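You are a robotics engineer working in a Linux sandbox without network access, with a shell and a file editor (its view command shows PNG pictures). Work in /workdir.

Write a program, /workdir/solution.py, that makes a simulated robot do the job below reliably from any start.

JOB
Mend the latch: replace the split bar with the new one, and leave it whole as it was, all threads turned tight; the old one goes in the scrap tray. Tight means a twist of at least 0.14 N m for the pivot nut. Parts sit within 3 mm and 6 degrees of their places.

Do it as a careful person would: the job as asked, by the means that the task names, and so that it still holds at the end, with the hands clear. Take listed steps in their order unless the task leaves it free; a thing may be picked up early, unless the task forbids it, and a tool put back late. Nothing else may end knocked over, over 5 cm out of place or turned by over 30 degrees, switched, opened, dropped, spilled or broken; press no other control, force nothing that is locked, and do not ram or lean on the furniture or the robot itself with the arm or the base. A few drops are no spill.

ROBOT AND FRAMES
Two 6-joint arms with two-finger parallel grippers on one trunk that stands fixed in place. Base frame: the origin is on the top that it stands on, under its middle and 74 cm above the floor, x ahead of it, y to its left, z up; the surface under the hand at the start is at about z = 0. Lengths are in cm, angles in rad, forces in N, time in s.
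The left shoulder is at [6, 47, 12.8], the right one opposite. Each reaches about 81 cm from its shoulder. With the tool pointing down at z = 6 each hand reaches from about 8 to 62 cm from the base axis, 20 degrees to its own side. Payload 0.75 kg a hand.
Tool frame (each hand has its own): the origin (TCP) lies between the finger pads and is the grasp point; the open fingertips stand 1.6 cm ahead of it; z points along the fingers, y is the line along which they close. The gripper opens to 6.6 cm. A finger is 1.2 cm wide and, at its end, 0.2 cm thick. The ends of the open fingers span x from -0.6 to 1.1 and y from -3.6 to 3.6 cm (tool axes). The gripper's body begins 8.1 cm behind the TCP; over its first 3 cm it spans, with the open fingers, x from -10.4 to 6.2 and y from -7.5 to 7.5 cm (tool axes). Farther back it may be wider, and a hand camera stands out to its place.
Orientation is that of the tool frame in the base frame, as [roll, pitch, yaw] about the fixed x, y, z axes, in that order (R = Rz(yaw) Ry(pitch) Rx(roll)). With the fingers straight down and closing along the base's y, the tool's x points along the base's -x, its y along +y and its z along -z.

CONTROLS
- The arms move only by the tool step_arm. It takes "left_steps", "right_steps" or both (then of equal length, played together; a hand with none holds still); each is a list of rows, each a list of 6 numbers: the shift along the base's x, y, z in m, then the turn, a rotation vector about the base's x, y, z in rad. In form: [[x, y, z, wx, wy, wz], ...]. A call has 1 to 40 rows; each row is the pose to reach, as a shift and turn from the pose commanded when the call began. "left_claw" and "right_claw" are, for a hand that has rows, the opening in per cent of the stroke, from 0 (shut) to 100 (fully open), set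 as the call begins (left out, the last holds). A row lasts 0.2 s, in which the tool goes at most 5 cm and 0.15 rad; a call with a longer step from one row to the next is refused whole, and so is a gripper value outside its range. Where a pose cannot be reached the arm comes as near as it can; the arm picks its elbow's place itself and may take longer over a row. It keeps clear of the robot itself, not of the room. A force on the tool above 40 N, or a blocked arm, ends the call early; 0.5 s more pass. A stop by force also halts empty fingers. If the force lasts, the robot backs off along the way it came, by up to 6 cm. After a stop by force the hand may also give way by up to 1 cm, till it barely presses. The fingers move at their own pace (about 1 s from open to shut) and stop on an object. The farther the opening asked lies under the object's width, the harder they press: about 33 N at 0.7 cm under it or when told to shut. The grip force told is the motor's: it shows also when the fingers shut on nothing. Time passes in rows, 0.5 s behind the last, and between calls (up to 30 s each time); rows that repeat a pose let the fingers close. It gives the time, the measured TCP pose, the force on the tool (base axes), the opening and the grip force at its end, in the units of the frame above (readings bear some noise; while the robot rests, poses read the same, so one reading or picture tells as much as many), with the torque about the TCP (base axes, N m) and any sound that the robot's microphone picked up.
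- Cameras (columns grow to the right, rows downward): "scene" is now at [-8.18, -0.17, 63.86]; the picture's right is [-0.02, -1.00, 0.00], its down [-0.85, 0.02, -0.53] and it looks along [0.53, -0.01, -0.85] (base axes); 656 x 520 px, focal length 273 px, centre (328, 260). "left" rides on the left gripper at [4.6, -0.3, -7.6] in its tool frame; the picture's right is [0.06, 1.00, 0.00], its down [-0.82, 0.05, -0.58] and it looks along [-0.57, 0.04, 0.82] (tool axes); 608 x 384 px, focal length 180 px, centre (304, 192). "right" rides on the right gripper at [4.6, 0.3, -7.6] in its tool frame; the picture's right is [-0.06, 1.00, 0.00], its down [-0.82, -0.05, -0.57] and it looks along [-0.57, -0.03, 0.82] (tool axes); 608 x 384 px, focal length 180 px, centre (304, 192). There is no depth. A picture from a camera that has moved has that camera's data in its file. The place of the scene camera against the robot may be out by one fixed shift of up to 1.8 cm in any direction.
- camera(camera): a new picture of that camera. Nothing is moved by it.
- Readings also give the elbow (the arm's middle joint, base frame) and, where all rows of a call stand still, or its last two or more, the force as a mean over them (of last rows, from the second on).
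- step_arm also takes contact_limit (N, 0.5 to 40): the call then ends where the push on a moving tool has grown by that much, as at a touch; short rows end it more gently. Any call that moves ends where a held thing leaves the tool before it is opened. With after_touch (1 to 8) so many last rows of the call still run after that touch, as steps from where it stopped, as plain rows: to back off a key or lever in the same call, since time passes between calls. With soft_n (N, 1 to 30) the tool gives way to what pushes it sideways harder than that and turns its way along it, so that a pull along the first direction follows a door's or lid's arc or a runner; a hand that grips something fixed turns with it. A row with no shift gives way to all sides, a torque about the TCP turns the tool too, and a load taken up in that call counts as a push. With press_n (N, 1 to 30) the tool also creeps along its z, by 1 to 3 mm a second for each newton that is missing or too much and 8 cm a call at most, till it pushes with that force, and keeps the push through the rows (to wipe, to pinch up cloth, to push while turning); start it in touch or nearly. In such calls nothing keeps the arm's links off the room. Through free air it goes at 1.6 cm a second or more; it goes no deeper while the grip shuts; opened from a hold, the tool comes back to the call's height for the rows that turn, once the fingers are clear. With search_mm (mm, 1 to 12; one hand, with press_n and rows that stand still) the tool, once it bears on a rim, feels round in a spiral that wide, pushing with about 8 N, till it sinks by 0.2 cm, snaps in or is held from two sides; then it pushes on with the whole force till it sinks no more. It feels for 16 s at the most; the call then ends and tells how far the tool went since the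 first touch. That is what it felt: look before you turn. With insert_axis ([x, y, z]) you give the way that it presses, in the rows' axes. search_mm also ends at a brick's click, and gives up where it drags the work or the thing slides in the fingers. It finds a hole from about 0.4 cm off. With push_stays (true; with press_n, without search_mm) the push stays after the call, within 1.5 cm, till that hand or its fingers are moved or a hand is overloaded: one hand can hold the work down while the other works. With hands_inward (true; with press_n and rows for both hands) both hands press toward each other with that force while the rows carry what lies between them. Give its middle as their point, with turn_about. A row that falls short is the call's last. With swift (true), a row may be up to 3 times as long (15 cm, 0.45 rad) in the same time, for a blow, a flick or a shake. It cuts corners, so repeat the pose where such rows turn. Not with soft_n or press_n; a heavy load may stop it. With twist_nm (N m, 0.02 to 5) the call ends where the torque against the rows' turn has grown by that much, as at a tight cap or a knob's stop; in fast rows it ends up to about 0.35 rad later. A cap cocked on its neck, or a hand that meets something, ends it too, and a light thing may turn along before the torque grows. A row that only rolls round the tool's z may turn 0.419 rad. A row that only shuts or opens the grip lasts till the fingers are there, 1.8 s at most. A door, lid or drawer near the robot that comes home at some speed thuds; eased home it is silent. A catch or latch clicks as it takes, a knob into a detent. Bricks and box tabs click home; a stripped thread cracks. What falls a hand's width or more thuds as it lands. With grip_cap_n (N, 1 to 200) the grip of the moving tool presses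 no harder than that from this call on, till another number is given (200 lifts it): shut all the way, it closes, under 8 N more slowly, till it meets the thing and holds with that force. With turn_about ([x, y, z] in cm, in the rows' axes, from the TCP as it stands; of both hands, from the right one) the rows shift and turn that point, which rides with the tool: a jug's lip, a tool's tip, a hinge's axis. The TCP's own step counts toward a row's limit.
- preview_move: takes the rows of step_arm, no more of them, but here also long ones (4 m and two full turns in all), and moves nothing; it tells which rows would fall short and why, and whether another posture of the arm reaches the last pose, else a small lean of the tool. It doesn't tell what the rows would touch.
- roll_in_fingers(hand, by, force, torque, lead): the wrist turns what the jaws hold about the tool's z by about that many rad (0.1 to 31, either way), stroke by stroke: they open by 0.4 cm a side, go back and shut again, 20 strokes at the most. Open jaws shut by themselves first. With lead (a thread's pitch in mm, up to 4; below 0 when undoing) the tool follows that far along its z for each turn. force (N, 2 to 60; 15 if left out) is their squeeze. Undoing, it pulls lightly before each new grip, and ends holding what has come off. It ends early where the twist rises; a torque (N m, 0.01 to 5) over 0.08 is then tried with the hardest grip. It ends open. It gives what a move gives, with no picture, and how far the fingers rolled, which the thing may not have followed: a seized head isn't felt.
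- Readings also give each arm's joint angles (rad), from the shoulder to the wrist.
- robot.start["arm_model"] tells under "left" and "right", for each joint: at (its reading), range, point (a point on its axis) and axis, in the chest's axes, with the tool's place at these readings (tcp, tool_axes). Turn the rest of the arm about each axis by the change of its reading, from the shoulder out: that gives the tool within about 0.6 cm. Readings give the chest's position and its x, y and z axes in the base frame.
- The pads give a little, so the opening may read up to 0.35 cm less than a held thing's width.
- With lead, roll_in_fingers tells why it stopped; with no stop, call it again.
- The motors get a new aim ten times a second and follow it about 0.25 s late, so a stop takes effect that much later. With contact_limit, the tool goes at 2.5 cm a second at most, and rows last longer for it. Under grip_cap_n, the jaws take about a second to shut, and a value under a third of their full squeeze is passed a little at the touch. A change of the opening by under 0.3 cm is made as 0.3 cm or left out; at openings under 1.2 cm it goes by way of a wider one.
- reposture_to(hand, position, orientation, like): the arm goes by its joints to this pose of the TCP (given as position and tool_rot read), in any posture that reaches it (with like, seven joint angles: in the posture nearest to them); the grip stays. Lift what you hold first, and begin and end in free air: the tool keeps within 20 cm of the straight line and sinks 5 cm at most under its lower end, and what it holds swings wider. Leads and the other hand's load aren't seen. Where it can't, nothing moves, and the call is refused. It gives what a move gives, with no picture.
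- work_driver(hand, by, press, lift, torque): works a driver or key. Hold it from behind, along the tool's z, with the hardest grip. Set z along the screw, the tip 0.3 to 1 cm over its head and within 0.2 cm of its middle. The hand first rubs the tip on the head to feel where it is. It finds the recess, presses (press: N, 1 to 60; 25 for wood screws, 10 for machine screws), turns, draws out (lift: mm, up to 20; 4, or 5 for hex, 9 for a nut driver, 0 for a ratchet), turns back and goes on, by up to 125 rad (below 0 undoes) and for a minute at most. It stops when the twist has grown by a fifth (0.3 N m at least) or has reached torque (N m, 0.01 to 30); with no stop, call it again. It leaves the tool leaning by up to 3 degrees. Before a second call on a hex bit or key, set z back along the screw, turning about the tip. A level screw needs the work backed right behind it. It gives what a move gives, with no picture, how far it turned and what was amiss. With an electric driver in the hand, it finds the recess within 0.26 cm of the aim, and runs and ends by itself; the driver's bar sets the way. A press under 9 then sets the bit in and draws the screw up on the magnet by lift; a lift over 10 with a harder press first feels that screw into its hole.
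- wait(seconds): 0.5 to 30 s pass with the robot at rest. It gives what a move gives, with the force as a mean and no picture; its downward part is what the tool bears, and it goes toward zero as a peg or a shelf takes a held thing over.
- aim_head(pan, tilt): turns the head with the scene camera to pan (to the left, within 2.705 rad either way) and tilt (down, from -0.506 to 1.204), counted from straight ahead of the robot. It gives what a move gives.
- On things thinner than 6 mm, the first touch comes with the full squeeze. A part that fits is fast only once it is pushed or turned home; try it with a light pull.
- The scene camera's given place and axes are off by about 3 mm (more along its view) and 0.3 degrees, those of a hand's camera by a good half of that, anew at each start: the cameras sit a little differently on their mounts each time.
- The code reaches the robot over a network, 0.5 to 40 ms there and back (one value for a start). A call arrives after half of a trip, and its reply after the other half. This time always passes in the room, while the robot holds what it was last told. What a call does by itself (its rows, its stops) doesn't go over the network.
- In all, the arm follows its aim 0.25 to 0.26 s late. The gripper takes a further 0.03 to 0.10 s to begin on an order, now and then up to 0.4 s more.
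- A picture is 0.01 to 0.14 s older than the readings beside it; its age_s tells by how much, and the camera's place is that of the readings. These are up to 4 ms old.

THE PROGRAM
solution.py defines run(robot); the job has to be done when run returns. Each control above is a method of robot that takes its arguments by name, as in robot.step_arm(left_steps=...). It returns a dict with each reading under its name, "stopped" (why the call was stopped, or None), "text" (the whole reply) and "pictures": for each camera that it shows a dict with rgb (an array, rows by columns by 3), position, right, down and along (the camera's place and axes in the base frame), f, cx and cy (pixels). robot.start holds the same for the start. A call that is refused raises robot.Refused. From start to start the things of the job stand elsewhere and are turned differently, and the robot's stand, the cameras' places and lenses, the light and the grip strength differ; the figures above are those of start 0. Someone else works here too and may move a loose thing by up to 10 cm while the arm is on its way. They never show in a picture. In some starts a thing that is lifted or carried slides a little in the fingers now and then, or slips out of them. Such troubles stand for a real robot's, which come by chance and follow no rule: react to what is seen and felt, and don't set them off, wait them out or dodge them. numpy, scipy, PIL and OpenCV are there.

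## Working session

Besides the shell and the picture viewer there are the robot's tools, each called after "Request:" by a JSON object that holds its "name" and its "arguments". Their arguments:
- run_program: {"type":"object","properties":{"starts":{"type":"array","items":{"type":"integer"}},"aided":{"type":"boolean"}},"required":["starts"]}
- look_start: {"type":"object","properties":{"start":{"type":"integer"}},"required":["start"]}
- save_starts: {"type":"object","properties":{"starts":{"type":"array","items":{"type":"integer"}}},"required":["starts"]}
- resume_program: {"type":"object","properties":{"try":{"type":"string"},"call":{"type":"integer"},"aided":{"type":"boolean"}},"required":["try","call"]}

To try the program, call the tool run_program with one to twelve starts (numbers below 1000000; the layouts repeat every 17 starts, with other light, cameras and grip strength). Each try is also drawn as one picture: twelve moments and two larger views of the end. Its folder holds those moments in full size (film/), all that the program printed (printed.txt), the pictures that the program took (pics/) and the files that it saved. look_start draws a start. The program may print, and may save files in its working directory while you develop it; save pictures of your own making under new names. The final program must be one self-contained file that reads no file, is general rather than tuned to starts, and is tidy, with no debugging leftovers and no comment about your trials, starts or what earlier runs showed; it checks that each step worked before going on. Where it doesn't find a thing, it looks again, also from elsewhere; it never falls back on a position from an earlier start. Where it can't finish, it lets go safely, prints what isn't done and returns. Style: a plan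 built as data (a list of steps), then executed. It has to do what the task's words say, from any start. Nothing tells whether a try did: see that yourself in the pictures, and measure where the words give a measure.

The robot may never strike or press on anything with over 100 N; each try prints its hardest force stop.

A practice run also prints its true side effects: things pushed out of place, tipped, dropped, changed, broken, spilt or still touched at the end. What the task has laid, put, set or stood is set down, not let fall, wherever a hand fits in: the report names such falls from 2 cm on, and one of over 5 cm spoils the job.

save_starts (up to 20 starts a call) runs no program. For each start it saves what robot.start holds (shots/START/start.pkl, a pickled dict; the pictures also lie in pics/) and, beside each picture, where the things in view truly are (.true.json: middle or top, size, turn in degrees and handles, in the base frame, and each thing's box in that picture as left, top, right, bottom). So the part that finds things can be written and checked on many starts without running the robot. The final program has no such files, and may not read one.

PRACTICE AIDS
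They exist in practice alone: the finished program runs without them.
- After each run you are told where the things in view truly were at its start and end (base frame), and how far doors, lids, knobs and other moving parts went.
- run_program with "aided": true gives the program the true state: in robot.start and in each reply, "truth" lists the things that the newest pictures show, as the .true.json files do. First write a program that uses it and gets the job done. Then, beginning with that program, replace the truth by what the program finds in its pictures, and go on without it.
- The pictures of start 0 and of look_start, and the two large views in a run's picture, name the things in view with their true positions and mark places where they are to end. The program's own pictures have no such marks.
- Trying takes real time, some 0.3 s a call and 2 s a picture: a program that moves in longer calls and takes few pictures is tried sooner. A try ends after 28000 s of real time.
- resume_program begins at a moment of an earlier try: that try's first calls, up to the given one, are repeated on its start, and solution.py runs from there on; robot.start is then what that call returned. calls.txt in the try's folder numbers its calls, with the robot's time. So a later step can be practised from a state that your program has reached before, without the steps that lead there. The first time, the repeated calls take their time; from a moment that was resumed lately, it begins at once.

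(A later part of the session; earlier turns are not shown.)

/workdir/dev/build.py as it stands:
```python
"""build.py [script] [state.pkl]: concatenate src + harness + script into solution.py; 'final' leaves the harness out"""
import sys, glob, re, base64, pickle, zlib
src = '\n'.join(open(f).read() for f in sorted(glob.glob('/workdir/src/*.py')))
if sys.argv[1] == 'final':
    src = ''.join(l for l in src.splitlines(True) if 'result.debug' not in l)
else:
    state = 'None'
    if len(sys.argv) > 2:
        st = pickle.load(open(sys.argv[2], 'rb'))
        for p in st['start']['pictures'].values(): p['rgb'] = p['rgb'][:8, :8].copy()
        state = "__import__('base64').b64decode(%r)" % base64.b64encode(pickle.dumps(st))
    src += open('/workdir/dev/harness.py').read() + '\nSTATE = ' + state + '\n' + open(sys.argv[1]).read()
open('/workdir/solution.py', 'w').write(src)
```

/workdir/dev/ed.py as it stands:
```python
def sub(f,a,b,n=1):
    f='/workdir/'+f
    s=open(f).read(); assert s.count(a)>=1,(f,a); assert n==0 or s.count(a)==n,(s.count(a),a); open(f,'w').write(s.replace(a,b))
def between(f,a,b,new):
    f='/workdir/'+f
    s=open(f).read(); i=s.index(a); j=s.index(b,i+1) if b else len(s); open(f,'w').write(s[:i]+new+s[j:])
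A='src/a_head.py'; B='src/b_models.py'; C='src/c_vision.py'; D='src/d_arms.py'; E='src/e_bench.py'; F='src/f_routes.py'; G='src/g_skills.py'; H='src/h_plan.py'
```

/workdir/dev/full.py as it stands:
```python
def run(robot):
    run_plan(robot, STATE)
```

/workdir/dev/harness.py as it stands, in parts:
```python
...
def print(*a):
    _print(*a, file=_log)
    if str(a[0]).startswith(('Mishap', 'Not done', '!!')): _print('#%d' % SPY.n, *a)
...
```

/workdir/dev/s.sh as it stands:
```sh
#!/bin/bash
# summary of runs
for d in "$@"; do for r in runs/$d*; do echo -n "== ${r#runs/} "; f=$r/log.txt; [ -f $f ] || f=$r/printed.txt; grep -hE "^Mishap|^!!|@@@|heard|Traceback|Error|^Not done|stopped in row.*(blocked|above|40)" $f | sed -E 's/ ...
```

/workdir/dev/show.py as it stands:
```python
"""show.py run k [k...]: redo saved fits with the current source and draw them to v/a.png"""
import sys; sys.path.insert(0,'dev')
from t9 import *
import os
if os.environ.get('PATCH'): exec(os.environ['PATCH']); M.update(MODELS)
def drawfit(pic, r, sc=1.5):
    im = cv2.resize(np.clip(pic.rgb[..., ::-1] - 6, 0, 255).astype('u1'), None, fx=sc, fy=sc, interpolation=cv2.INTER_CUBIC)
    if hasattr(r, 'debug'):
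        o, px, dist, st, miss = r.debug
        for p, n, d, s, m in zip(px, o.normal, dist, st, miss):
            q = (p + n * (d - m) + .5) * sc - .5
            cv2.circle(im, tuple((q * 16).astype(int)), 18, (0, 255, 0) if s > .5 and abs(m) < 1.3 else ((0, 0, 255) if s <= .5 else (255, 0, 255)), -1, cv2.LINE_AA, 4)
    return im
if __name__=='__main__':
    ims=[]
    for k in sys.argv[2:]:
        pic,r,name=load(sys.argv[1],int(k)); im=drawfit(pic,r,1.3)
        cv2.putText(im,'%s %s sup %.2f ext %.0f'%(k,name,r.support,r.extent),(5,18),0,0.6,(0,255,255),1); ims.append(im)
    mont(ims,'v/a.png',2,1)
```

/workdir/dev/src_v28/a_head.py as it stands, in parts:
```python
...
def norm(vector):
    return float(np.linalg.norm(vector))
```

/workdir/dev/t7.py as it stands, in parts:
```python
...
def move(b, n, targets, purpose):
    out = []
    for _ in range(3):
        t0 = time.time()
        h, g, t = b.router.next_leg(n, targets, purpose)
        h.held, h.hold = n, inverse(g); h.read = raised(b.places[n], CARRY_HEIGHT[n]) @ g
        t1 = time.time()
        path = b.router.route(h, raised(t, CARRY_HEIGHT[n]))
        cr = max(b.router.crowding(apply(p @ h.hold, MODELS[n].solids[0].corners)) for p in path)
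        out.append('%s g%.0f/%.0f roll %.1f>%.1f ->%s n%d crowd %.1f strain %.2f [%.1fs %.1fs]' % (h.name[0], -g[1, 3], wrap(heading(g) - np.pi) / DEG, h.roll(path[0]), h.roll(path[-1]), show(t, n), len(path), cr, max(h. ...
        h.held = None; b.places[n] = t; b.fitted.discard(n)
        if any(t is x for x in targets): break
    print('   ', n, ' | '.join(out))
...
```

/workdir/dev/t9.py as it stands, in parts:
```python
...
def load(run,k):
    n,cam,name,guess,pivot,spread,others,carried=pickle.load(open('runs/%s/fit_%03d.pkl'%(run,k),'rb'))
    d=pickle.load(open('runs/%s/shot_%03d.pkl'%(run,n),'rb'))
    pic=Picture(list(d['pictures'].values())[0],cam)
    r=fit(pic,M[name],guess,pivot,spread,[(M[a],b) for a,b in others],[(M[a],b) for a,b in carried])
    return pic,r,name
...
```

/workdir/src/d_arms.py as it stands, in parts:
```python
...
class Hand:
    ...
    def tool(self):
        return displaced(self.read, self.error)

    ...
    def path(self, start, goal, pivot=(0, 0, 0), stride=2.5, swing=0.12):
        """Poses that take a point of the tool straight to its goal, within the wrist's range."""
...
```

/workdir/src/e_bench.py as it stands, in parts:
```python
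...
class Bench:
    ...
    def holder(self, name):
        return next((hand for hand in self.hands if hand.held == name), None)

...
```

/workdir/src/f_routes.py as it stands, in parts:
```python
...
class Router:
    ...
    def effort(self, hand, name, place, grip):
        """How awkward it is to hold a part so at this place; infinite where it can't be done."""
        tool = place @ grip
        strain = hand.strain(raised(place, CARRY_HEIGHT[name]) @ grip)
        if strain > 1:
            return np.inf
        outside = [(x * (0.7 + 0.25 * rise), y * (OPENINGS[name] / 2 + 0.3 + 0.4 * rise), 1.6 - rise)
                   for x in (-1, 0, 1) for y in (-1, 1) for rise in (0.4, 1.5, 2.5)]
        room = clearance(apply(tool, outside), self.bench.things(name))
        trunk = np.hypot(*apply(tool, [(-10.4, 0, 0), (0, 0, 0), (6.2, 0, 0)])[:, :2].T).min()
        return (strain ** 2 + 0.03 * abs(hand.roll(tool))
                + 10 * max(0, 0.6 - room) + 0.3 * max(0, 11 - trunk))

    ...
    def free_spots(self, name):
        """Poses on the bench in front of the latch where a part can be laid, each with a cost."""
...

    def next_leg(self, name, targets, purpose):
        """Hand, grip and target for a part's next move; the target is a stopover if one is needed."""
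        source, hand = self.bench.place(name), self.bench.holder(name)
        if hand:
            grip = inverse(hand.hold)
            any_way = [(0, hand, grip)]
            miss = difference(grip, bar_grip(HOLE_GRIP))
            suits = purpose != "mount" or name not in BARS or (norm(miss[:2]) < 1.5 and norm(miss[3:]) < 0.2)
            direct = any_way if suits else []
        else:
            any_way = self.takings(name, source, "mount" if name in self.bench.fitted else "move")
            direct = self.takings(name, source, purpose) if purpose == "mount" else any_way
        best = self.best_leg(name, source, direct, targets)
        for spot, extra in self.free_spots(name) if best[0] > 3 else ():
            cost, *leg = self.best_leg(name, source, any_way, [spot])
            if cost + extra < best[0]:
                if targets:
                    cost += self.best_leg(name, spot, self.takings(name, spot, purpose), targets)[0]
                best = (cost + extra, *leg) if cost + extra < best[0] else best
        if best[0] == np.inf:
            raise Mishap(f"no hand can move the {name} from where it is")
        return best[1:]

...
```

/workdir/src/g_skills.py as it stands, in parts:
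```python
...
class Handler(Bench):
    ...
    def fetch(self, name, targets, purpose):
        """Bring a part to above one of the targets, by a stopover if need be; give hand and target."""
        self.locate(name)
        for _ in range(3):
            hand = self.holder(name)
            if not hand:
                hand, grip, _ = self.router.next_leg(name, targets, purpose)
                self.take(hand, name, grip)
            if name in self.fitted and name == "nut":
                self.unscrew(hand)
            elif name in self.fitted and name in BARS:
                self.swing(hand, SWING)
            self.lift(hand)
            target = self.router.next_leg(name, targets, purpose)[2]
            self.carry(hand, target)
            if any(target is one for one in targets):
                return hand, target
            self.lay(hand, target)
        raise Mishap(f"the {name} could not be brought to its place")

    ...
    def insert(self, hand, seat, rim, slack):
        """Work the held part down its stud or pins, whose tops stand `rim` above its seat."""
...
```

```bash
cd /workdir && dev/s.sh 029; dev/l.py 029_start32 104 152 "split bar" 170 | cut -c1-170 | grep -v " board "; dev/l.py 029_start29 116 126 "split bar" 170
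```

```text
== 029_start13 [0 #8] [1 #92] #101 pop' [2 #109] [3 #149] [4 #188] #233 snap' [5 #237] [6 #252] [7 #278] [8 #334] [9 #340] 
== 029_start20 [0 #8] [1 #92] #99 pop' [2 #108] M: old bar could not be brought to its place M: old bar could not be brought to its place M: old bar could not be brought to its place M: old bar could not be brought to its place M: old bar could not be brought to its place M: old bar could not be brought to its place M: old bar could not be brought to its place M: old bar could not be brought to its place [3 FAILED #517] Not done lay the split bar in the scrap tray 
== 029_start24 [0 #8] [1 #86] #93 pop' [2 #102] [3 #142] [4 #199] #230 snap' [5 #234] [6 #251] [7 #284] [8 #345] [9 #351] 
== 029_start29 [0 #8] [1 #88] #95 pop' [2 #104] Mishap: something is in the way of the old bar [3 #152] [4 #191] #238 snap' [5 #242] [6 #258] [7 #286] [8 #344] [9 #351] 
== 029_start31 [0 #8] [1 #92] #101 pop' [2 #109] [3 #149] [4 #195] #228 snap' [5 #232] [6 #245] [7 #275] [8 #326] [9 #332] 
== 029_start32 [0 #8] [1 #85] #92 pop' [2 #101] M: old bar could not be brought to its place M: old bar could not be brought to its place M: old bar could not be brought to its place M: old bar could not be brought to its place M: old bar could not be brought to its place M: old bar could not be brought to its place M: old bar could not be brought to its place M: old bar could not be brought to its place [3 FAILED #480] Not done lay the split bar in the scrap tray 
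== 029_start33 [0 #8] [1 #92] #101 pop' [2 #111] [3 #133] [4 #172] #205 snap' [5 #209] [6 #223] [7 #251] [8 #307] [9 #313] 
== 029_start34 [0 #8] [1 #91] #99 pop' [2 #108] [3 #146] [4 #201] #255 snap' [5 #259] [6 #271] [7 #304] [8 #369] [9 #375] 
== 029_start35 [0 #8] [1 #86] #93 pop' [2 #102] [3 #142] [4 #185] #219 snap' [5 #223] [6 #236] [7 #262] [8 #318] [9 #324] 
== 029_start36 [0 #8] [1 #88] #95 pop' [2 #104] [3 #144] [4 #189] #223 snap' [5 #227] [6 #240] [7 #268] [8 #326] [9 #332] 
== 029_start38 [0 #8] [1 #88] #96 pop' [2 #105] [3 #144] !! new bar went [16.2  6.2  2. ] -> [11.6  3.4  2. ] tilt 0 M: new bar has moved M: new bar has moved [4 #192] #223 snap' [5 #227] [6 #242] [7 #268] [8 #324] [9 #330] 
== 029_start39 [0 #8] [1 #87] #94 pop' [2 #102] [3 #141] [4 #179] #226 snap' [5 #230] [6 #245] [7 #272] [8 #334] [9 #340] 
#104 l t185 3x[-0.07 0.4 -3.09 0.01 -0.01 -0.] p [37.44,17.06,8.01] r [3.131,0.058,1.619] F [0.3,-0.2,2.7] w 4.29
#105 camera left split bar[37.7,6.0,4.2] y-90.0 t0
#106 l t188 11x[0.01 0.2 -4.73 0.01 0 0.01] {'contact_limit': 12} p [37.37,17.33,3.97] r [3.13,0.052,1.62] F [0.4,-0.8,1.4] w 4.29 ["stopped in row 11 : the force on the 
#107 l t189 1x[0 0 0 0 0 0.] {claw: 0.0} p [37.4,17.32,3.97] r [3.127,0.053,1.62] F [0.3,-0.4,1.0] w 2.76
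#108 camera left split bar[37.7,6.0,4.2] y-90.0 t0
   fit33 old bar sup 0.76 ext 86 at [36.62 7.19 2.07] yaw 0.2 tilt 0.3
   fit34 old bar sup 0.76 ext 86 at [36.62 7.2 2.09] yaw 0.2 tilt 0.2
#109 l t192 6x[0.03 -0.01 0 0 0.01 0.1] p [37.46,17.37,3.97] r [3.131,0.052,1.714] F [1.3,-0.1,1.5] w 2.76
#110 camera left split bar[38.8,6.1,4.2] y-85.0 t0
   fit36 old bar sup 0.79 ext 91 at [37.77 7.29 2.08] yaw 5.5 tilt 0.3
   fit37 old bar sup 0.79 ext 92 at [37.77 7.3 2.09] yaw 5.5 tilt 0.3
#111 l t196 10x[0.17 -0.09 5.64 -0.01 -0.01 -0.] {'contact_limit': 20} p [37.39,17.45,8.47] r [3.14,0.044,1.719] F [-1.0,0.7,-5.0] w 2.76
#112 camera left split bar[38.8,6.2,8.6] y-84.0 t1
   fit39 old bar sup 0.85 ext 99 at [37.77 7.41 6.48] yaw 6.0 tilt 0.7
#113 l t202 19x[-30.42 -10.07 -0.51 -0.02 0.06 0.59] p [7.5,7.51,9.08] r [-3.136,0.051,2.311] F [0.3,7.1,-1.8] w 2.76
#114 camera left split bar[15.8,-1.0,9.6] y-50.0 t3
   fit42 old bar sup 0.92 ext 107 at [14.32 0.16 7.26] yaw 39.9 tilt 1.0
#115 l t204 3x[-0.32 0.14 -4.42 0 0.01 -0.] p [7.22,7.15,5.21] r [-3.114,0.054,2.318] F [-0.1,-2.2,1.9] w 2.76
#116 l t205 10x[-0.08 0.2 -4.24 0.01 0 -0.] {'contact_limit': 8} p [7.17,7.34,2.52] r [-3.112,0.054,2.316] F [0.1,-1.3,1.9] w 2.76 ["left hand out of reach,approached as 
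#117 l t207 1x[0 0 0 0 0 0.] {claw: 65.15} p [7.16,7.39,2.47] r [-3.114,0.052,2.316] F [0.3,-0.8,2.0] w 4.26
#118 l t208 4x[-0.03 -0.59 6.24 -0.03 0 -0.] p [7.19,7.23,7.51] r [-3.119,0.047,2.311] F [0.3,-1.5,-3.6] w 4.26
#119 camera left split bar[15.5,-1.1,2.0] y-50.0 t0
   fit44 old bar sup 0.88 ext 101 at [14.33 0.02 0.09] yaw 39.9 tilt 0.3
#120 l t212 13x[17.37 27.2 17.71 -0.01 0.06 0.88] p [24.22,33.75,25.77] r [-3.074,0.008,-3.087] F [-0.4,0.0,-3.9] w 4.26
#121 r t216 15x[-9.08 35.24 -18.3 0.01 0.04 -0.87] {claw: 65.15} p [14.9,-1.47,7.34] r [-3.138,-0.009,2.271] F [0.7,0.1,2.5] w 4.29
#122 camera right split bar[15.5,-1.1,2.0] y-50.0 t0
   fit46 old bar sup 0.89 ext 109 at [15.86 -1.38 0.15] yaw 36.6 tilt 1.2
#123 r t217 3x[1.9 -1.12 -2.23 -0.03 -0.02 -0.07] p [16.33,-2.3,5.14] r [-3.128,0.03,2.208] F [-0.4,0.4,1.5] w 4.29
#124 r t218 2x[0.13 0.27 1.11 0.03 -0.01 0.01] p [16.35,-2.27,5.14] r [-3.13,0.03,2.208] F [0.9,3.1,-1.9] w 4.29
#125 r t219 2x[0.09 0.12 0.38 0.01 0 0.] p [16.48,-2.22,5.33] r [-3.135,0.024,2.21] F [0.4,5.1,-2.3] w 4.29
#126 camera right split bar[15.5,-1.1,2.0] y-50.0 t0
   fit48 old bar sup 0.81 ext 112 at [15.91 -1.23 0.12] yaw 36.6 tilt 1.3
   fit49 old bar sup 0.81 ext 112 at [15.91 -1.23 0.12] yaw 36.6 tilt 1.3
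#127 r t222 10x[-0.01 0 -5.3 -0.02 0 0.] {'contact_limit': 12} p [16.66,-1.89,1.6] r [3.133,0.016,2.213] F [-0.1,-1.2,10.3] w 4.32
#128 r t223 1x[0 0 0 0 0 0.] {claw: 0.0} p [16.52,-1.94,1.6] r [3.138,0.017,2.21] F [-1.8,-6.3,8.0] w 2.7
#129 r t228 14x[0.11 0.49 8.87 0.03 -0.01 0.] {'contact_limit': 20} p [16.6,-1.76,8.44] r [-3.14,0.021,2.211] F [0.4,1.2,-3.6] w 2.7
#130 camera right split bar[15.7,-0.8,8.9] y-50.0 t0
   fit51 old bar sup 0.70 ext 85 at [16.1 -0.86 6.92] yaw 36.7 tilt 1.9
   fit52 old bar sup 0.71 ext 86 at [16.09 -0.85 6.95] yaw 36.7 tilt 1.8
#131 r t230 4x[-2.34 0.67 -0.27 0.02 0.02 0.07] p [14.76,-0.94,8.56] r [3.138,-0.01,2.271] F [1.4,5.5,-1.9] w 2.7
#132 camera right split bar[13.8,0.0,9.0] y-47.0 t2
   fit54 old bar sup 0.73 ext 88 at [14.15 0 7.09] yaw 40.1 tilt 0.2
   fit55 old bar sup 0.73 ext 88 at [14.15 0 7.1] yaw 40.1 tilt 0.2
#133 r t232 3x[-0.18 -0.15 -5.09 -0.02 0.01 -0.01] p [14.71,-0.96,4.71] r [3.133,-0.016,2.271] F [1.0,0.0,2.0] w 2.7
#134 r t234 10x[-0.22 -0.22 -4.32 -0.01 0 -0.] {'contact_limit': 8} p [14.49,-1.14,1.6] r [3.138,-0.012,2.273] F [0.5,0.0,0.3] w 2.7 ["stopped in row 9 : the force on the
#135 r t235 1x[0 0 0 0 0 0.] {claw: 65.15} p [14.56,-1.04,1.61] r [3.133,-0.012,2.274] F [1.5,1.7,-0.3] w 4.29
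#136 r t237 4x[0.04 0.2 5.71 0.01 0 -0.] p [14.47,-1.14,6.31] r [-3.138,-0.009,2.272] F [-0.2,0.0,-3.6] w 4.32
#137 camera right split bar[13.6,-0.1,2.0] y-47.0 t0
   fit57 old bar sup 0.74 ext 110 at [13.98 -0.31 0.13] yaw 39.9 tilt 1.1
   fit58 old bar sup 0.74 ext 110 at [13.99 -0.32 0.12] yaw 39.9 tilt 1.1
   fit59 old bar sup 0.74 ext 110 at [13.98 -0.32 0.13] yaw 39.9 tilt 1.1
   fit60 old bar sup 0.66 ext 91 at [13.95 -0.29 0.13] yaw -140.1 tilt 1.3
   fit61 old bar sup 0.18 ext 11 at [47.27 -60.49 0.36] yaw 94.6 tilt 1.8
   fit62 old bar sup 0.19 ext 11 at [47.28 -60.49 0.35] yaw -85.4 tilt 1.8
   fit63 old bar sup 0.08 ext 4 at [58.15 -57.13 0.13] yaw 125.8 tilt 0.3
   fit64 old bar sup 0.08 ext 4 at [58.15 -57.12 0.13] yaw -54.2 tilt 0.3
#138 r t243 5x[-0.09 -0.24 0.36 -0.05 -0.01 -0.01] {claw: 65.15} p [14.68,-0.88,8.24] r [3.14,0.01,2.265] F [0.8,0.5,1.8] w 4.32
#139 camera right split bar[13.6,-0.1,2.0] y-47.0 t0
   fit66 old bar sup 0.75 ext 107 at [14.01 -0.32 0.13] yaw 39.8 tilt 1.1
   fit67 old bar sup 0.75 ext 107 at [14.01 -0.32 0.14] yaw 39.8 tilt 1.1
   fit68 old bar sup 0.75 ext 107 at [14.01 -0.32 0.14] yaw 39.8 tilt 1.0
   fit69 old bar sup 0.68 ext 89 at [13.93 -0.24 0.16] yaw -140.2 tilt 1.4
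   fit70 old bar sup 0.20 ext 14 at [48.98 -61.01 0.33] yaw 83.8 tilt 0.2
   fit71 old bar sup 0.21 ext 14 at [48.98 -61.01 0.32] yaw -96.2 tilt 0.2
   fit72 old bar sup 0.23 ext 14 at [55.72 -61.53 0.39] yaw -91.2 tilt 1.3
   fit73 old bar sup 0.23 ext 15 at [55.72 -61.53 0.39] yaw 88.8 tilt 1.3
#140 r t249 3x[0.02 -0.13 -2.74 -0.01 0 0.] p [14.6,-1.03,5.51] r [-3.136,0.022,2.266] F [-0.1,0.6,2.4] w 4.32
#141 camera right split bar[13.6,-0.1,2.0] y-47.0 t0
   fit75 old bar sup 0.84 ext 111 at [13.98 -0.27 0.05] yaw 39.9 tilt 1.3
   fit76 old bar sup 0.84 ext 111 at [13.98 -0.27 0.05] yaw 39.9 tilt 1.3
#142 r t252 10x[0.08 -0.03 -4.55 0 0 0.] {'contact_limit': 12} p [14.7,-1.08,1.59] r [3.14,0.028,2.267] F [-0.6,-2.8,13.5] w 4.23
#143 r t253 1x[0 0 0 0 0 0.] {claw: 0.0} p [14.71,-1.0,1.6] r [3.138,0.025,2.267] F [0.1,0.3,13.6] w 2.7
#144 r t257 14x[0.09 0.51 8.96 0.03 -0.01 0.] {'contact_limit': 20} p [14.76,-1.04,8.2] r [-3.141,0.031,2.265] F [0.1,1.7,-5.2] w 2.7
#145 camera right split bar[13.7,0.0,8.6] y-46.0 t0
   fit78 old bar sup 0.72 ext 88 at [14.12 -0.06 6.69] yaw 40.4 tilt 2.0
   fit79 old bar sup 0.72 ext 87 at [14.12 -0.05 6.72] yaw 40.4 tilt 1.9
#146 r t260 3x[0.05 -0.35 -0.13 0.02 0.02 -0.01] p [14.39,-0.91,8.47] r [-3.141,-0.002,2.257] F [1.1,9.1,-1.5] w 2.7
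#147 camera right split bar[13.4,0.1,8.9] y-47.0 t2
   fit81 old bar sup 0.73 ext 88 at [13.72 0.12 7.01] yaw 40.0 tilt 0.1
   fit82 old bar sup 0.73 ext 88 at [13.72 0.12 7.01] yaw 40.0 tilt 0.1
#148 r t262 3x[0.27 -0.29 -5.03 -0.02 0 0.] p [14.62,-1.24,4.68] r [3.133,-0.005,2.257] F [-1.0,1.0,1.4] w 2.7
#149 r t264 10x[-0.1 -0.24 -4.47 -0.02 0 0.] {'contact_limit': 8} p [14.66,-1.41,1.59] r [3.141,0.002,2.258] F [-0.3,0.7,0.5] w 2.7 ["stopped in row 9 : the force on the 
#150 r t265 1x[0 0 0 0 0 0.] {claw: 65.15} p [14.71,-1.36,1.6] r [3.136,0.002,2.258] F [0.4,1.4,-0.9] w 4.29
#151 r t267 4x[0.04 0.2 5.71 0.01 0 -0.] p [14.62,-1.36,6.36] r [-3.135,0.005,2.257] F [-0.4,0.5,-3.0] w 4.32
#152 camera right split bar[13.7,-0.3,2.0] y-47.0 t0
   fit84 old bar sup 0.76 ext 110 at [14.08 -0.47 0.14] yaw 39.5 tilt 1.1
   fit85 old bar sup 0.76 ext 110 at [14.08 -0.47 0.13] yaw 39.5 tilt 1.1
   fit86 old bar sup 0.22 ext 15 at [48.16 -61.32 0.25] yaw 89.0 tilt 1.2
   fit87 old bar sup 0.22 ext 15 at [48.16 -61.32 0.25] yaw -91.0 tilt 1.2
   fit88 old bar sup 0.76 ext 110 at [14.08 -0.47 0.13] yaw 39.5 tilt 1.1
   fit89 old bar sup 0.65 ext 92 at [14.01 -0.4 0.15] yaw -140.5 tilt 1.4
   fit90 old bar sup 0.25 ext 12 at [54.82 -61.46 0.38] yaw -90.7 tilt 1.1
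   fit91 old bar sup 0.24 ext 12 at [54.82 -61.46 0.38] yaw 89.3 tilt 1.2
Mishap: the old bar could not be brought to its place
#116 camera left split bar[38.9,-3.9,4.2] y-84.0 t0
   fit33 old bar sup 0.81 ext 96 at [38.95 -3.54 2.1] yaw 5.2 tilt 0.4
   fit34 old bar sup 0.81 ext 96 at [38.94 -3.54 2.11] yaw 5.2 tilt 0.3
#117 l t217 10x[0.15 -0.18 5.35 -0.01 -0.01 0.] {'contact_limit': 20} p [37.74,8.12,6.39] r [-3.138,-0.049,1.651] F [-0.7,-0.1,-4.4] w 2.75
#118 camera left split bar[38.6,-3.7,6.6] y-85.0 t2
   fit36 old bar sup 0.82 ext 97 at [38.64 -3.36 4.47] yaw 5.1 tilt 1.7
   fit37 old bar sup 0.82 ext 97 at [38.64 -3.36 4.47] yaw 5.1 tilt 1.7
#119 l t219 2x[-0.14 0 2.26 -0.02 -0.02 -0.] {'contact_limit': 20} p [37.95,7.95,8.98] r [3.121,-0.016,1.653] F [4.9,-6.0,-2.4] w 2.75
#120 camera left split bar[38.8,-3.9,9.6] y-85.0 t0
   fit39 old bar sup 0.90 ext 106 at [38.87 -3.58 7.41] yaw 5.1 tilt 0.5
#121 l t225 17x[-27.83 -5.24 -1.04 0 0.02 0.26] p [10.63,2.98,9.37] r [3.108,-0.011,1.92] F [-0.6,6.6,-2.5] w 2.75
#122 camera left split bar[14.4,-8.1,9.9] y-69.0 t0
   fit40 board sup 0.62 ext 32 at [38.05 7.98 0.26] yaw -0.8 tilt 0.7
   fit41 board sup 0.59 ext 30 at [37.64 7.9 0.41] yaw -0.6 tilt 0.2
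   fit42 old bar sup 0.91 ext 109 at [14.66 -7.84 7.86] yaw 20.5 tilt 0.8
#123 l t227 3x[-0.57 0.28 -5.08 0.02 0.01 -0.01] p [10.05,2.85,4.67] r [3.119,-0.019,1.909] F [-0.8,-0.7,2.8] w 2.75
#124 l t228 9x[-0.04 0.1 -3.95 0 0 0.] {'contact_limit': 8} p [10.01,2.97,2.47] r [3.121,-0.019,1.906] F [1.0,-0.8,1.3] w 2.75 ["left hand out of reach,approached as far 
Mishap: something is in the way of the old bar
#125 l t232 12x[0.05 -0.53 7.52 -0.03 0 0.] {'contact_limit': 20} p [10.02,2.99,8.48] r [3.115,-0.024,1.91] F [0.1,0.2,-4.3] w 2.75
#126 camera left split bar[13.7,-8.2,8.8] y-70.0 t1
   fit43 board sup 0.67 ext 27 at [38.05 8.01 0.28] yaw -0.7 tilt 0.8
   fit45 old bar sup 0.92 ext 111 at [13.95 -7.81 6.79] yaw 20.0 tilt 0.6
```

```bash
cd /workdir && grep -h "out of reach" runs/02[3-9]*/log.txt | sed -E 's/ +/ /g; s/ F \[.* w / w /' | cut -c1-420 | awk '{k=$0; sub(/.*w [0-9.]+ /,"",k); if (!(substr(k,1,60) in s) || n<14) {s[substr(k,1,60)]=1; n++; print}}' | head -24; grep -c "out of reach" runs/02[3-9]*/log.txt | grep -v ":0"; python3 - <<'E'
import pickle,numpy as np
s=pickle.load(open('/workdir/runs/029_start29/shot_122.pkl','rb'))
print(s['left_joint angles'])
st=pickle.load(open('/workdir/runs/029_start29/state_104.pkl','rb'))
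print(st['start']['arm_model']['left'])
E
```

```text
#155 l t274 3x[ 0.41 0.55 -4.88 0.03 0.01 0. ] {'contact_limit': 12} p [9.34, 1.94, 2.05] r [-3.103, -0.054, -1.927] w 4.35 ["left hand out of reach, approached as far as the arm can: row 2 (row 2: the arm would meet the robot's body; short by 0.3 cm and 0.0 rad)"]
#247 r t439 9x[ 0.09 0.15 4.99 0.01 -0. 0.01] {'contact_limit': 20} p [37.45, -1.88, 7.59] r [-3.133, 0.236, 1.609] w 2.77 ['right hand out of reach, approached as far as the arm can: row 5 (row 5: the arm is stretched; short by 0.8 cm and 0.0 rad)']
#249 r t441 2x[-0.4 0.26 2. -0.01 -0.02 0.01] {'contact_limit': 20} p [37.15, -1.92, 7.76] r [-3.131, 0.246, 1.613] w 2.77 ['right hand out of reach, approached as far as the arm can: row 1 (row 1: the arm is stretched; short by 1.1 cm and 0.017 rad)']
#124 l t228 9x[-0.04 0.1 -3.95 -0. 0. 0. ] {'contact_limit': 8} p [10.01, 2.97, 2.47] r [3.121, -0.019, 1.906] w 2.75 ["left hand out of reach, approached as far as the arm can: row 6 (row 6: the arm would meet the robot's body; short by 0.8 cm and 0.0 rad)"]
#130 l t238 10x[-0.08 0.25 -4.33 0.01 0. 0. ] {'contact_limit': 8} p [10.12, 2.97, 1.64] r [3.124, -0.011, 1.91] w 2.75 ["left hand out of reach, approached as far as the arm can: row 8 (row 8: the arm would meet the robot's body; short by 0.4 cm and 0.0 rad)"]
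#116 l t205 10x[-0.08 0.2 -4.24 0.01 -0. -0. ] {'contact_limit': 8} p [7.17, 7.34, 2.52] r [-3.112, 0.054, 2.316] w 2.76 ["left hand out of reach, approached as far as the arm can: row 7 (row 7: the arm would meet the robot's body; short by 0.5 cm and 0.0 rad)"]
runs/028_start18/log.txt:1
runs/028_start20/log.txt:2
runs/029_start29/log.txt:2
runs/029_start32/log.txt:1
[1.48, 0.36, 0.0, 1.531, -0.03, 1.269, 0.265]
{'at': [1.09607, 0.6929, 0.0, 0.39322, 0.00017, 2.07764, 1.09031], 'range': [[-3.05433, 3.05433], [-1.81514, 1.22173], [0.0, 0.0], [0.03491, 3.10669], [-3.05433, 3.05433], [-1.8326, 2.19911], [-3.05433, 3.05433]], 'point': [[6.0, 47.0, -4.8], [6.0, 47.0, 0.0], [6.0, 47.0, 0.0], [16.85, 25.88, 19.28], [24.94, 10.14, 28.6], [28.98, 2.27, 33.26], [28.88, 2.47, 22.79]], 'axis': [[0.0, 0.0, -1.0], [0.8895, 0.457, 0.0], [0.0, 0.0, 0.0], [0.8895, 0.457, 0.0], [-0.4044, 0.787, -0.466], [0.8895, 0.457, -0.0002], [0.0102, -0.0195, 0.9998]], 'slides': [False, False, False, False, False, False, False], 'tcp': [28.79, 2.66, 13.29], 'tool_axes': [[-0.9999, 0.0051, 0.0095], [0.0053, 0.9998, 0.0195], [-0.0094, 0.0195, -0.9998]]}
```

```bash
cd /workdir && python3 - <<'E'
import sys; sys.path.insert(0,'/workdir/dev')
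from ed import *
sub(F,'for rise in (0.4, 1.5, 2.5)]','for rise in (0.9, 1.7, 2.5)]')
sub(F,'''                + 10 * max(0, 0.6 - room) + 0.3 * max(0, 11 - trunk))''','''                + 10 * max(0, 0.6 - room) + 0.3 * max(0, 11 - trunk) + max(0, 12 - norm(tool[:2, 3])))''')
sub(F,'''    def next_leg(self, name, targets, purpose):
        """Hand, grip and target for a part's next move; the target is a stopover if one is needed."""''','''    def next_leg(self, name, targets, purpose, stopovers=0):
        """Hand, grip and target for a part's next move; the target is a stopover if one is needed.

        Each stopover that was made already counts against a further one.
        """''')
sub(F,'''        for spot, extra in self.free_spots(name) if best[0] > 3 else ():
''','''        for spot, extra in self.free_spots(name) if best[0] > 3 else ():
            extra += 4 * stopovers
''')
sub(G,'''        for _ in range(3):
            hand = self.holder(name)
            if not hand:
                hand, grip, _ = self.router.next_leg(name, targets, purpose)''','''        for stopovers in range(3):
            hand = self.holder(name)
            if not hand:
                hand, grip, _ = self.router.next_leg(name, targets, purpose, stopovers)''')
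sub(G,'target = self.router.next_leg(name, targets, purpose)[2]','target = self.router.next_leg(name, targets, purpose, stopovers)[2]')
E
python3 dev/build.py dev/full.py; python3 dev/show.py 029_start32 51 57 33 46; cat dev/t7.py
```

```text
# offline test of the router on the saved starts
import sys, pickle, json, glob, time
exec('\n'.join(open(f).read() for f in sorted(glob.glob('/workdir/src/*.py'))))
np.set_printoptions(precision=1, suppress=True, linewidth=200)
class R: pass
def bench(s):
    r = R(); r.start = pickle.load(open(f'/workdir/shots/{s}/start.pkl', 'rb'))
    b = Mender(r)
    d = {x['name']: x for x in json.load(open(f'/workdir/shots/{s}/pics/000_scene.true.json'))['things']}
    board = flat(*d['pivot nut']['centre'][:2])
    b.places = {'board': board, **{n: board @ SEATS[n] for n in b.fitted}}
    b.places['tray'] = flat(*d['scrap tray']['centre'][:2], 0, (d['scrap tray']['yaw'] + 180) * DEG)
    b.places['new bar'] = flat(*d['new bar']['centre'][:2], 0, (d['new bar']['yaw'] + 90) * DEG) @ inverse(middle('new bar'))
    return b
def show(p, n):
    c = p @ middle(n); return '(%.0f,%.0f,%.0f°)' % (c[0, 3], c[1, 3], heading(c) / DEG)
def move(b, n, targets, purpose):
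    out = []
    for _ in range(3):
        t0 = time.time()
        h, g, t = b.router.next_leg(n, targets, purpose)
        h.held, h.hold = n, inverse(g); h.read = raised(b.places[n], CARRY_HEIGHT[n]) @ g
        t1 = time.time()
        path = b.router.route(h, raised(t, CARRY_HEIGHT[n]))
        cr = max(b.router.crowding(apply(p @ h.hold, MODELS[n].solids[0].corners)) for p in path)
        out.append('%s g%.0f/%.0f roll %.1f>%.1f ->%s n%d crowd %.1f strain %.2f [%.1fs %.1fs]' % (h.name[0], -g[1, 3], wrap(heading(g) - np.pi) / DEG, h.roll(path[0]), h.roll(path[-1]), show(t, n), len(path), cr, max(h.strain(p) for p in path), t1 - t0, time.time() - t1))
        h.held = None; b.places[n] = t; b.fitted.discard(n)
        if any(t is x for x in targets): break
    print('   ', n, ' | '.join(out))
if __name__ == '__main__':
  for s in range(17):
    b = bench(s); board = b.places['board']
    print(s, board[:2, 3], 'new', show(b.places['new bar'], 'new bar'))
    b.places['nut'] = board @ ASIDE['nut']
    move(b, 'staple', [board @ ASIDE['staple'] @ flat(0, 0, 0, a) for a in (0, np.pi)], "move")
    move(b, 'old bar', [b.places['tray'] @ flat(0, 0, 0.4, a) @ inverse(middle('old bar')) for a in (0, np.pi)], "move")
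    move(b, 'new bar', [board @ flat(0, 0, 2.2, SWING)], "mount")
```

View /workdir/v/a.png

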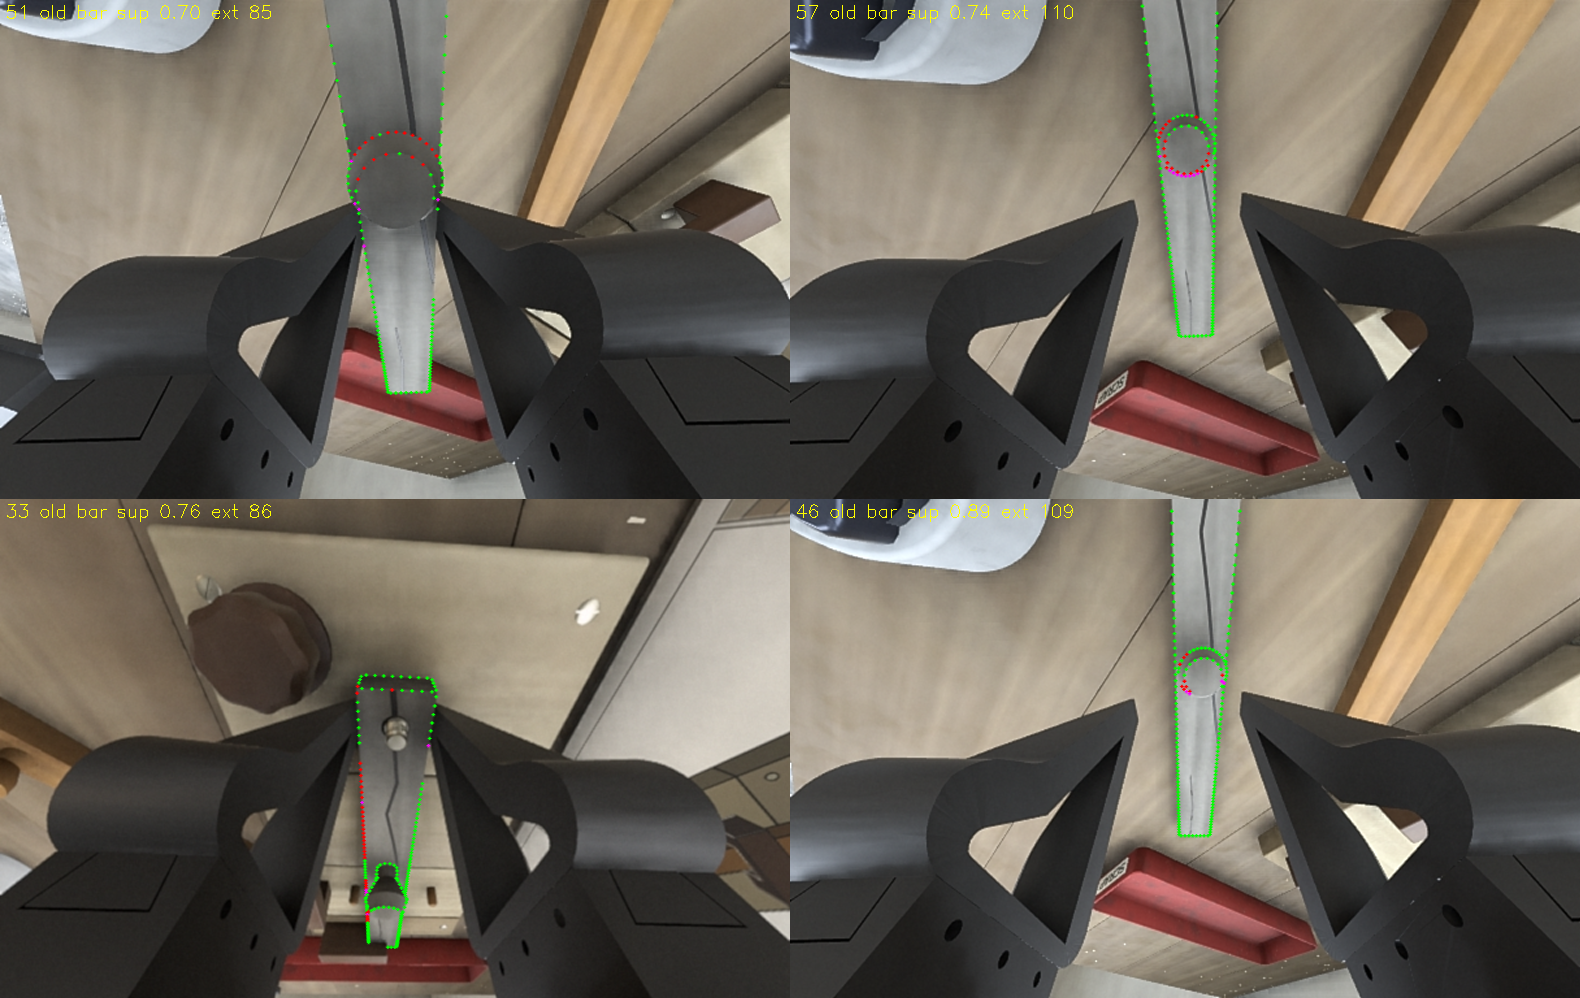

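```bash
cd /workdir && python3 dev/t7.py 2>&1 | grep -v staple | sed -E 's/ \[[0-9.s ]+\]//g' | cut -c1-200
```

```text
0 new (31,-12,-86°)
    old bar l g0/-90 roll -0.8>-1.1 ->(17,0,-40°) n16 crowd 0.0 strain 0.00 | r g13/90 roll -0.5>-0.7 ->(37,-22,-90°) n17 crowd 0.0 strain 0.00
    new bar r g16/90 roll -1.0>-0.1 ->(20,0,-20°) n12 crowd 0.0 strain 0.00 | l g0/-90 roll -0.8>-0.7 ->(39,6,6°) n14 crowd 0.0 strain 0.00
1 new (15,13,158°)
    old bar l g0/-90 roll -0.8>-0.8 ->(20,0,-20°) n13 crowd 0.0 strain 0.00 | r g13/90 roll -0.1>-0.7 ->(37,-22,-90°) n17 crowd 0.0 strain 0.02
    new bar l g0/-90 roll 2.7>-0.7 ->(39,6,6°) n30 crowd 0.0 strain 0.03
2 new (25,13,178°)
    old bar l g0/-90 roll -0.8>-0.7 ->(14,0,-20°) n16 crowd 0.0 strain 0.00 | r g13/90 roll -0.2>-0.7 ->(37,-22,-90°) n19 crowd 0.0 strain 0.00
    new bar l g0/-90 roll 2.7>-0.7 ->(39,6,6°) n27 crowd 0.0 strain 0.37
3 [37.7 -2. ] new (16,-16,138°)
    old bar r g0/-90 roll -2.5>-0.3 ->(37,-42,90°) n25 crowd 0.0 strain 0.80
    new bar r g0/-90 roll -0.6>-2.4 ->(39,-14,6°) n26 crowd 0.0 strain 0.81
4 new (16,6,5°)
    old bar l g0/-90 roll -0.8>-0.5 ->(26,0,0°) n8 crowd 0.0 strain 0.00 | r g13/90 roll 0.4>-0.7 ->(37,-22,-90°) n15 crowd 0.3 strain 0.27
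    new bar l g0/-90 roll -0.2>-0.7 ->(39,6,6°) n13 crowd 0.0 strain 0.00
5 new (17,-0,15°)
    old bar l g0/-90 roll -0.8>-0.6 ->(26,4,0°) n7 crowd 0.0 strain 0.00 | r g16/90 roll 0.4>-0.8 ->(37,-22,-90°) n30 crowd 0.0 strain 0.38
    new bar l g0/-90 roll 0.0>-0.7 ->(39,6,6°) n14 crowd 0.0 strain 0.00
6 [37.7 -2. ] new (12,-21,57°)
    old bar r g0/-90 roll -2.5>-0.3 ->(37,-42,90°) n25 crowd 0.0 strain 0.81
    new bar r g0/-90 roll -2.2>-2.4 ->(39,-14,6°) n20 crowd 0.0 strain 0.81
7 new (22,11,-178°)
    old bar l g0/-90 roll -0.8>-0.2 ->(14,0,0°) n14 crowd 0.0 strain 0.00 | r g13/90 roll 0.2>-0.7 ->(37,-22,-90°) n19 crowd 0.0 strain 0.00
    new bar l g0/-90 roll 2.8>-0.7 ->(39,6,6°) n28 crowd 0.0 strain 1.00
8 new (20,-2,23°)
    old bar l g0/-90 roll -0.6>0.2 ->(17,-12,20°) n14 crowd 0.0 strain 0.81 | r g13/90 roll 0.7>-0.3 ->(37,-37,-90°) n19 crowd 0.0 strain 0.00
    new bar l g0/-90 roll 0.2>-0.5 ->(39,-9,6°) n13 crowd 0.0 strain 0.81
9 new (22,-12,88°)
    old bar l g0/-90 roll -0.8>-1.2 ->(17,4,-40°) n16 crowd 0.0 strain 0.00 | r g13/90 roll -0.5>-0.7 ->(37,-22,-90°) n19 crowd 0.0 strain 0.41
    new bar r g13/90 roll 2.0>0.4 ->(23,0,0°) n14 crowd 0.0 strain 0.14 | l g0/-90 roll -0.4>-0.7 ->(39,6,6°) n11 crowd 0.0 strain 0.00
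10 new (17,-10,34°)
    old bar l g0/-90 roll -0.6>-0.5 ->(26,0,0°) n9 crowd 0.0 strain 0.81 | r g13/90 roll 0.4>-0.3 ->(37,-37,-90°) n36 crowd 0.0 strain 0.27
    new bar r g13/90 roll 0.9>0.4 ->(23,-8,0°) n6 crowd 0.0 strain 0.00 | l g0/-90 roll -0.4>-0.5 ->(39,-9,6°) n10 crowd 0.0 strain 0.81
11 new (34,25,91°)
    old bar l g0/-90 roll -0.8>-1.1 ->(14,0,-40°) n18 crowd 0.0 strain 0.00 | r g13/-90 roll 2.6>2.4 ->(35,-16,-87°) n16 crowd 0.9 strain 0.00
    new bar l g0/-90 roll 0.9>-0.7 ->(39,6,6°) n25 crowd 0.1 strain 0.00
12 new (15,4,33°)
    old bar l g0/-90 roll -0.7>-0.2 ->(14,-16,0°) n15 crowd 0.0 strain 0.50 | r g13/90 roll 0.3>-0.5 ->(37,-32,-90°) n17 crowd 0.0 strain 0.00
    new bar l g0/-90 roll 0.5>-0.6 ->(39,-4,6°) n17 crowd 0.0 strain 0.33
13 new (18,14,141°)
    old bar l g0/-90 roll -0.8>-0.8 ->(20,0,-20°) n13 crowd 0.0 strain 0.00 | r g13/90 roll -0.1>-0.7 ->(37,-22,-90°) n17 crowd 0.0 strain 0.02
    new bar l g0/-90 roll 2.3>-0.7 ->(39,6,6°) n26 crowd 0.0 strain 0.00
14 new (20,4,159°)
    old bar l g0/-90 roll -0.8>-0.7 ->(14,4,-20°) n15 crowd 0.0 strain 0.00 | r g13/90 roll -0.2>-0.7 ->(37,-22,-90°) n20 crowd 0.0 strain 0.33
    new bar l g0/-90 roll 2.6>-0.7 ->(39,6,6°) n26 crowd 0.0 strain 0.84
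15 new (19,13,36°)
    old bar l g0/-90 roll -0.8>0.2 ->(14,0,20°) n16 crowd 0.0 strain 0.00 | r g13/90 roll 0.5>-0.7 ->(37,-22,-90°) n19 crowd 0.0 strain 0.00
    new bar l g0/-90 roll 0.4>-0.7 ->(39,6,6°) n15 crowd 0.0 strain 0.00
16 [37.7 -2. ] new (17,-6,-142°)
    old bar r g0/-90 roll -2.5>-0.3 ->(37,-42,90°) n25 crowd 0.0 strain 0.81
    new bar r g0/-90 roll 1.2>-2.4 ->(39,-14,6°) n35 crowd 0.0 strain 0.81
```

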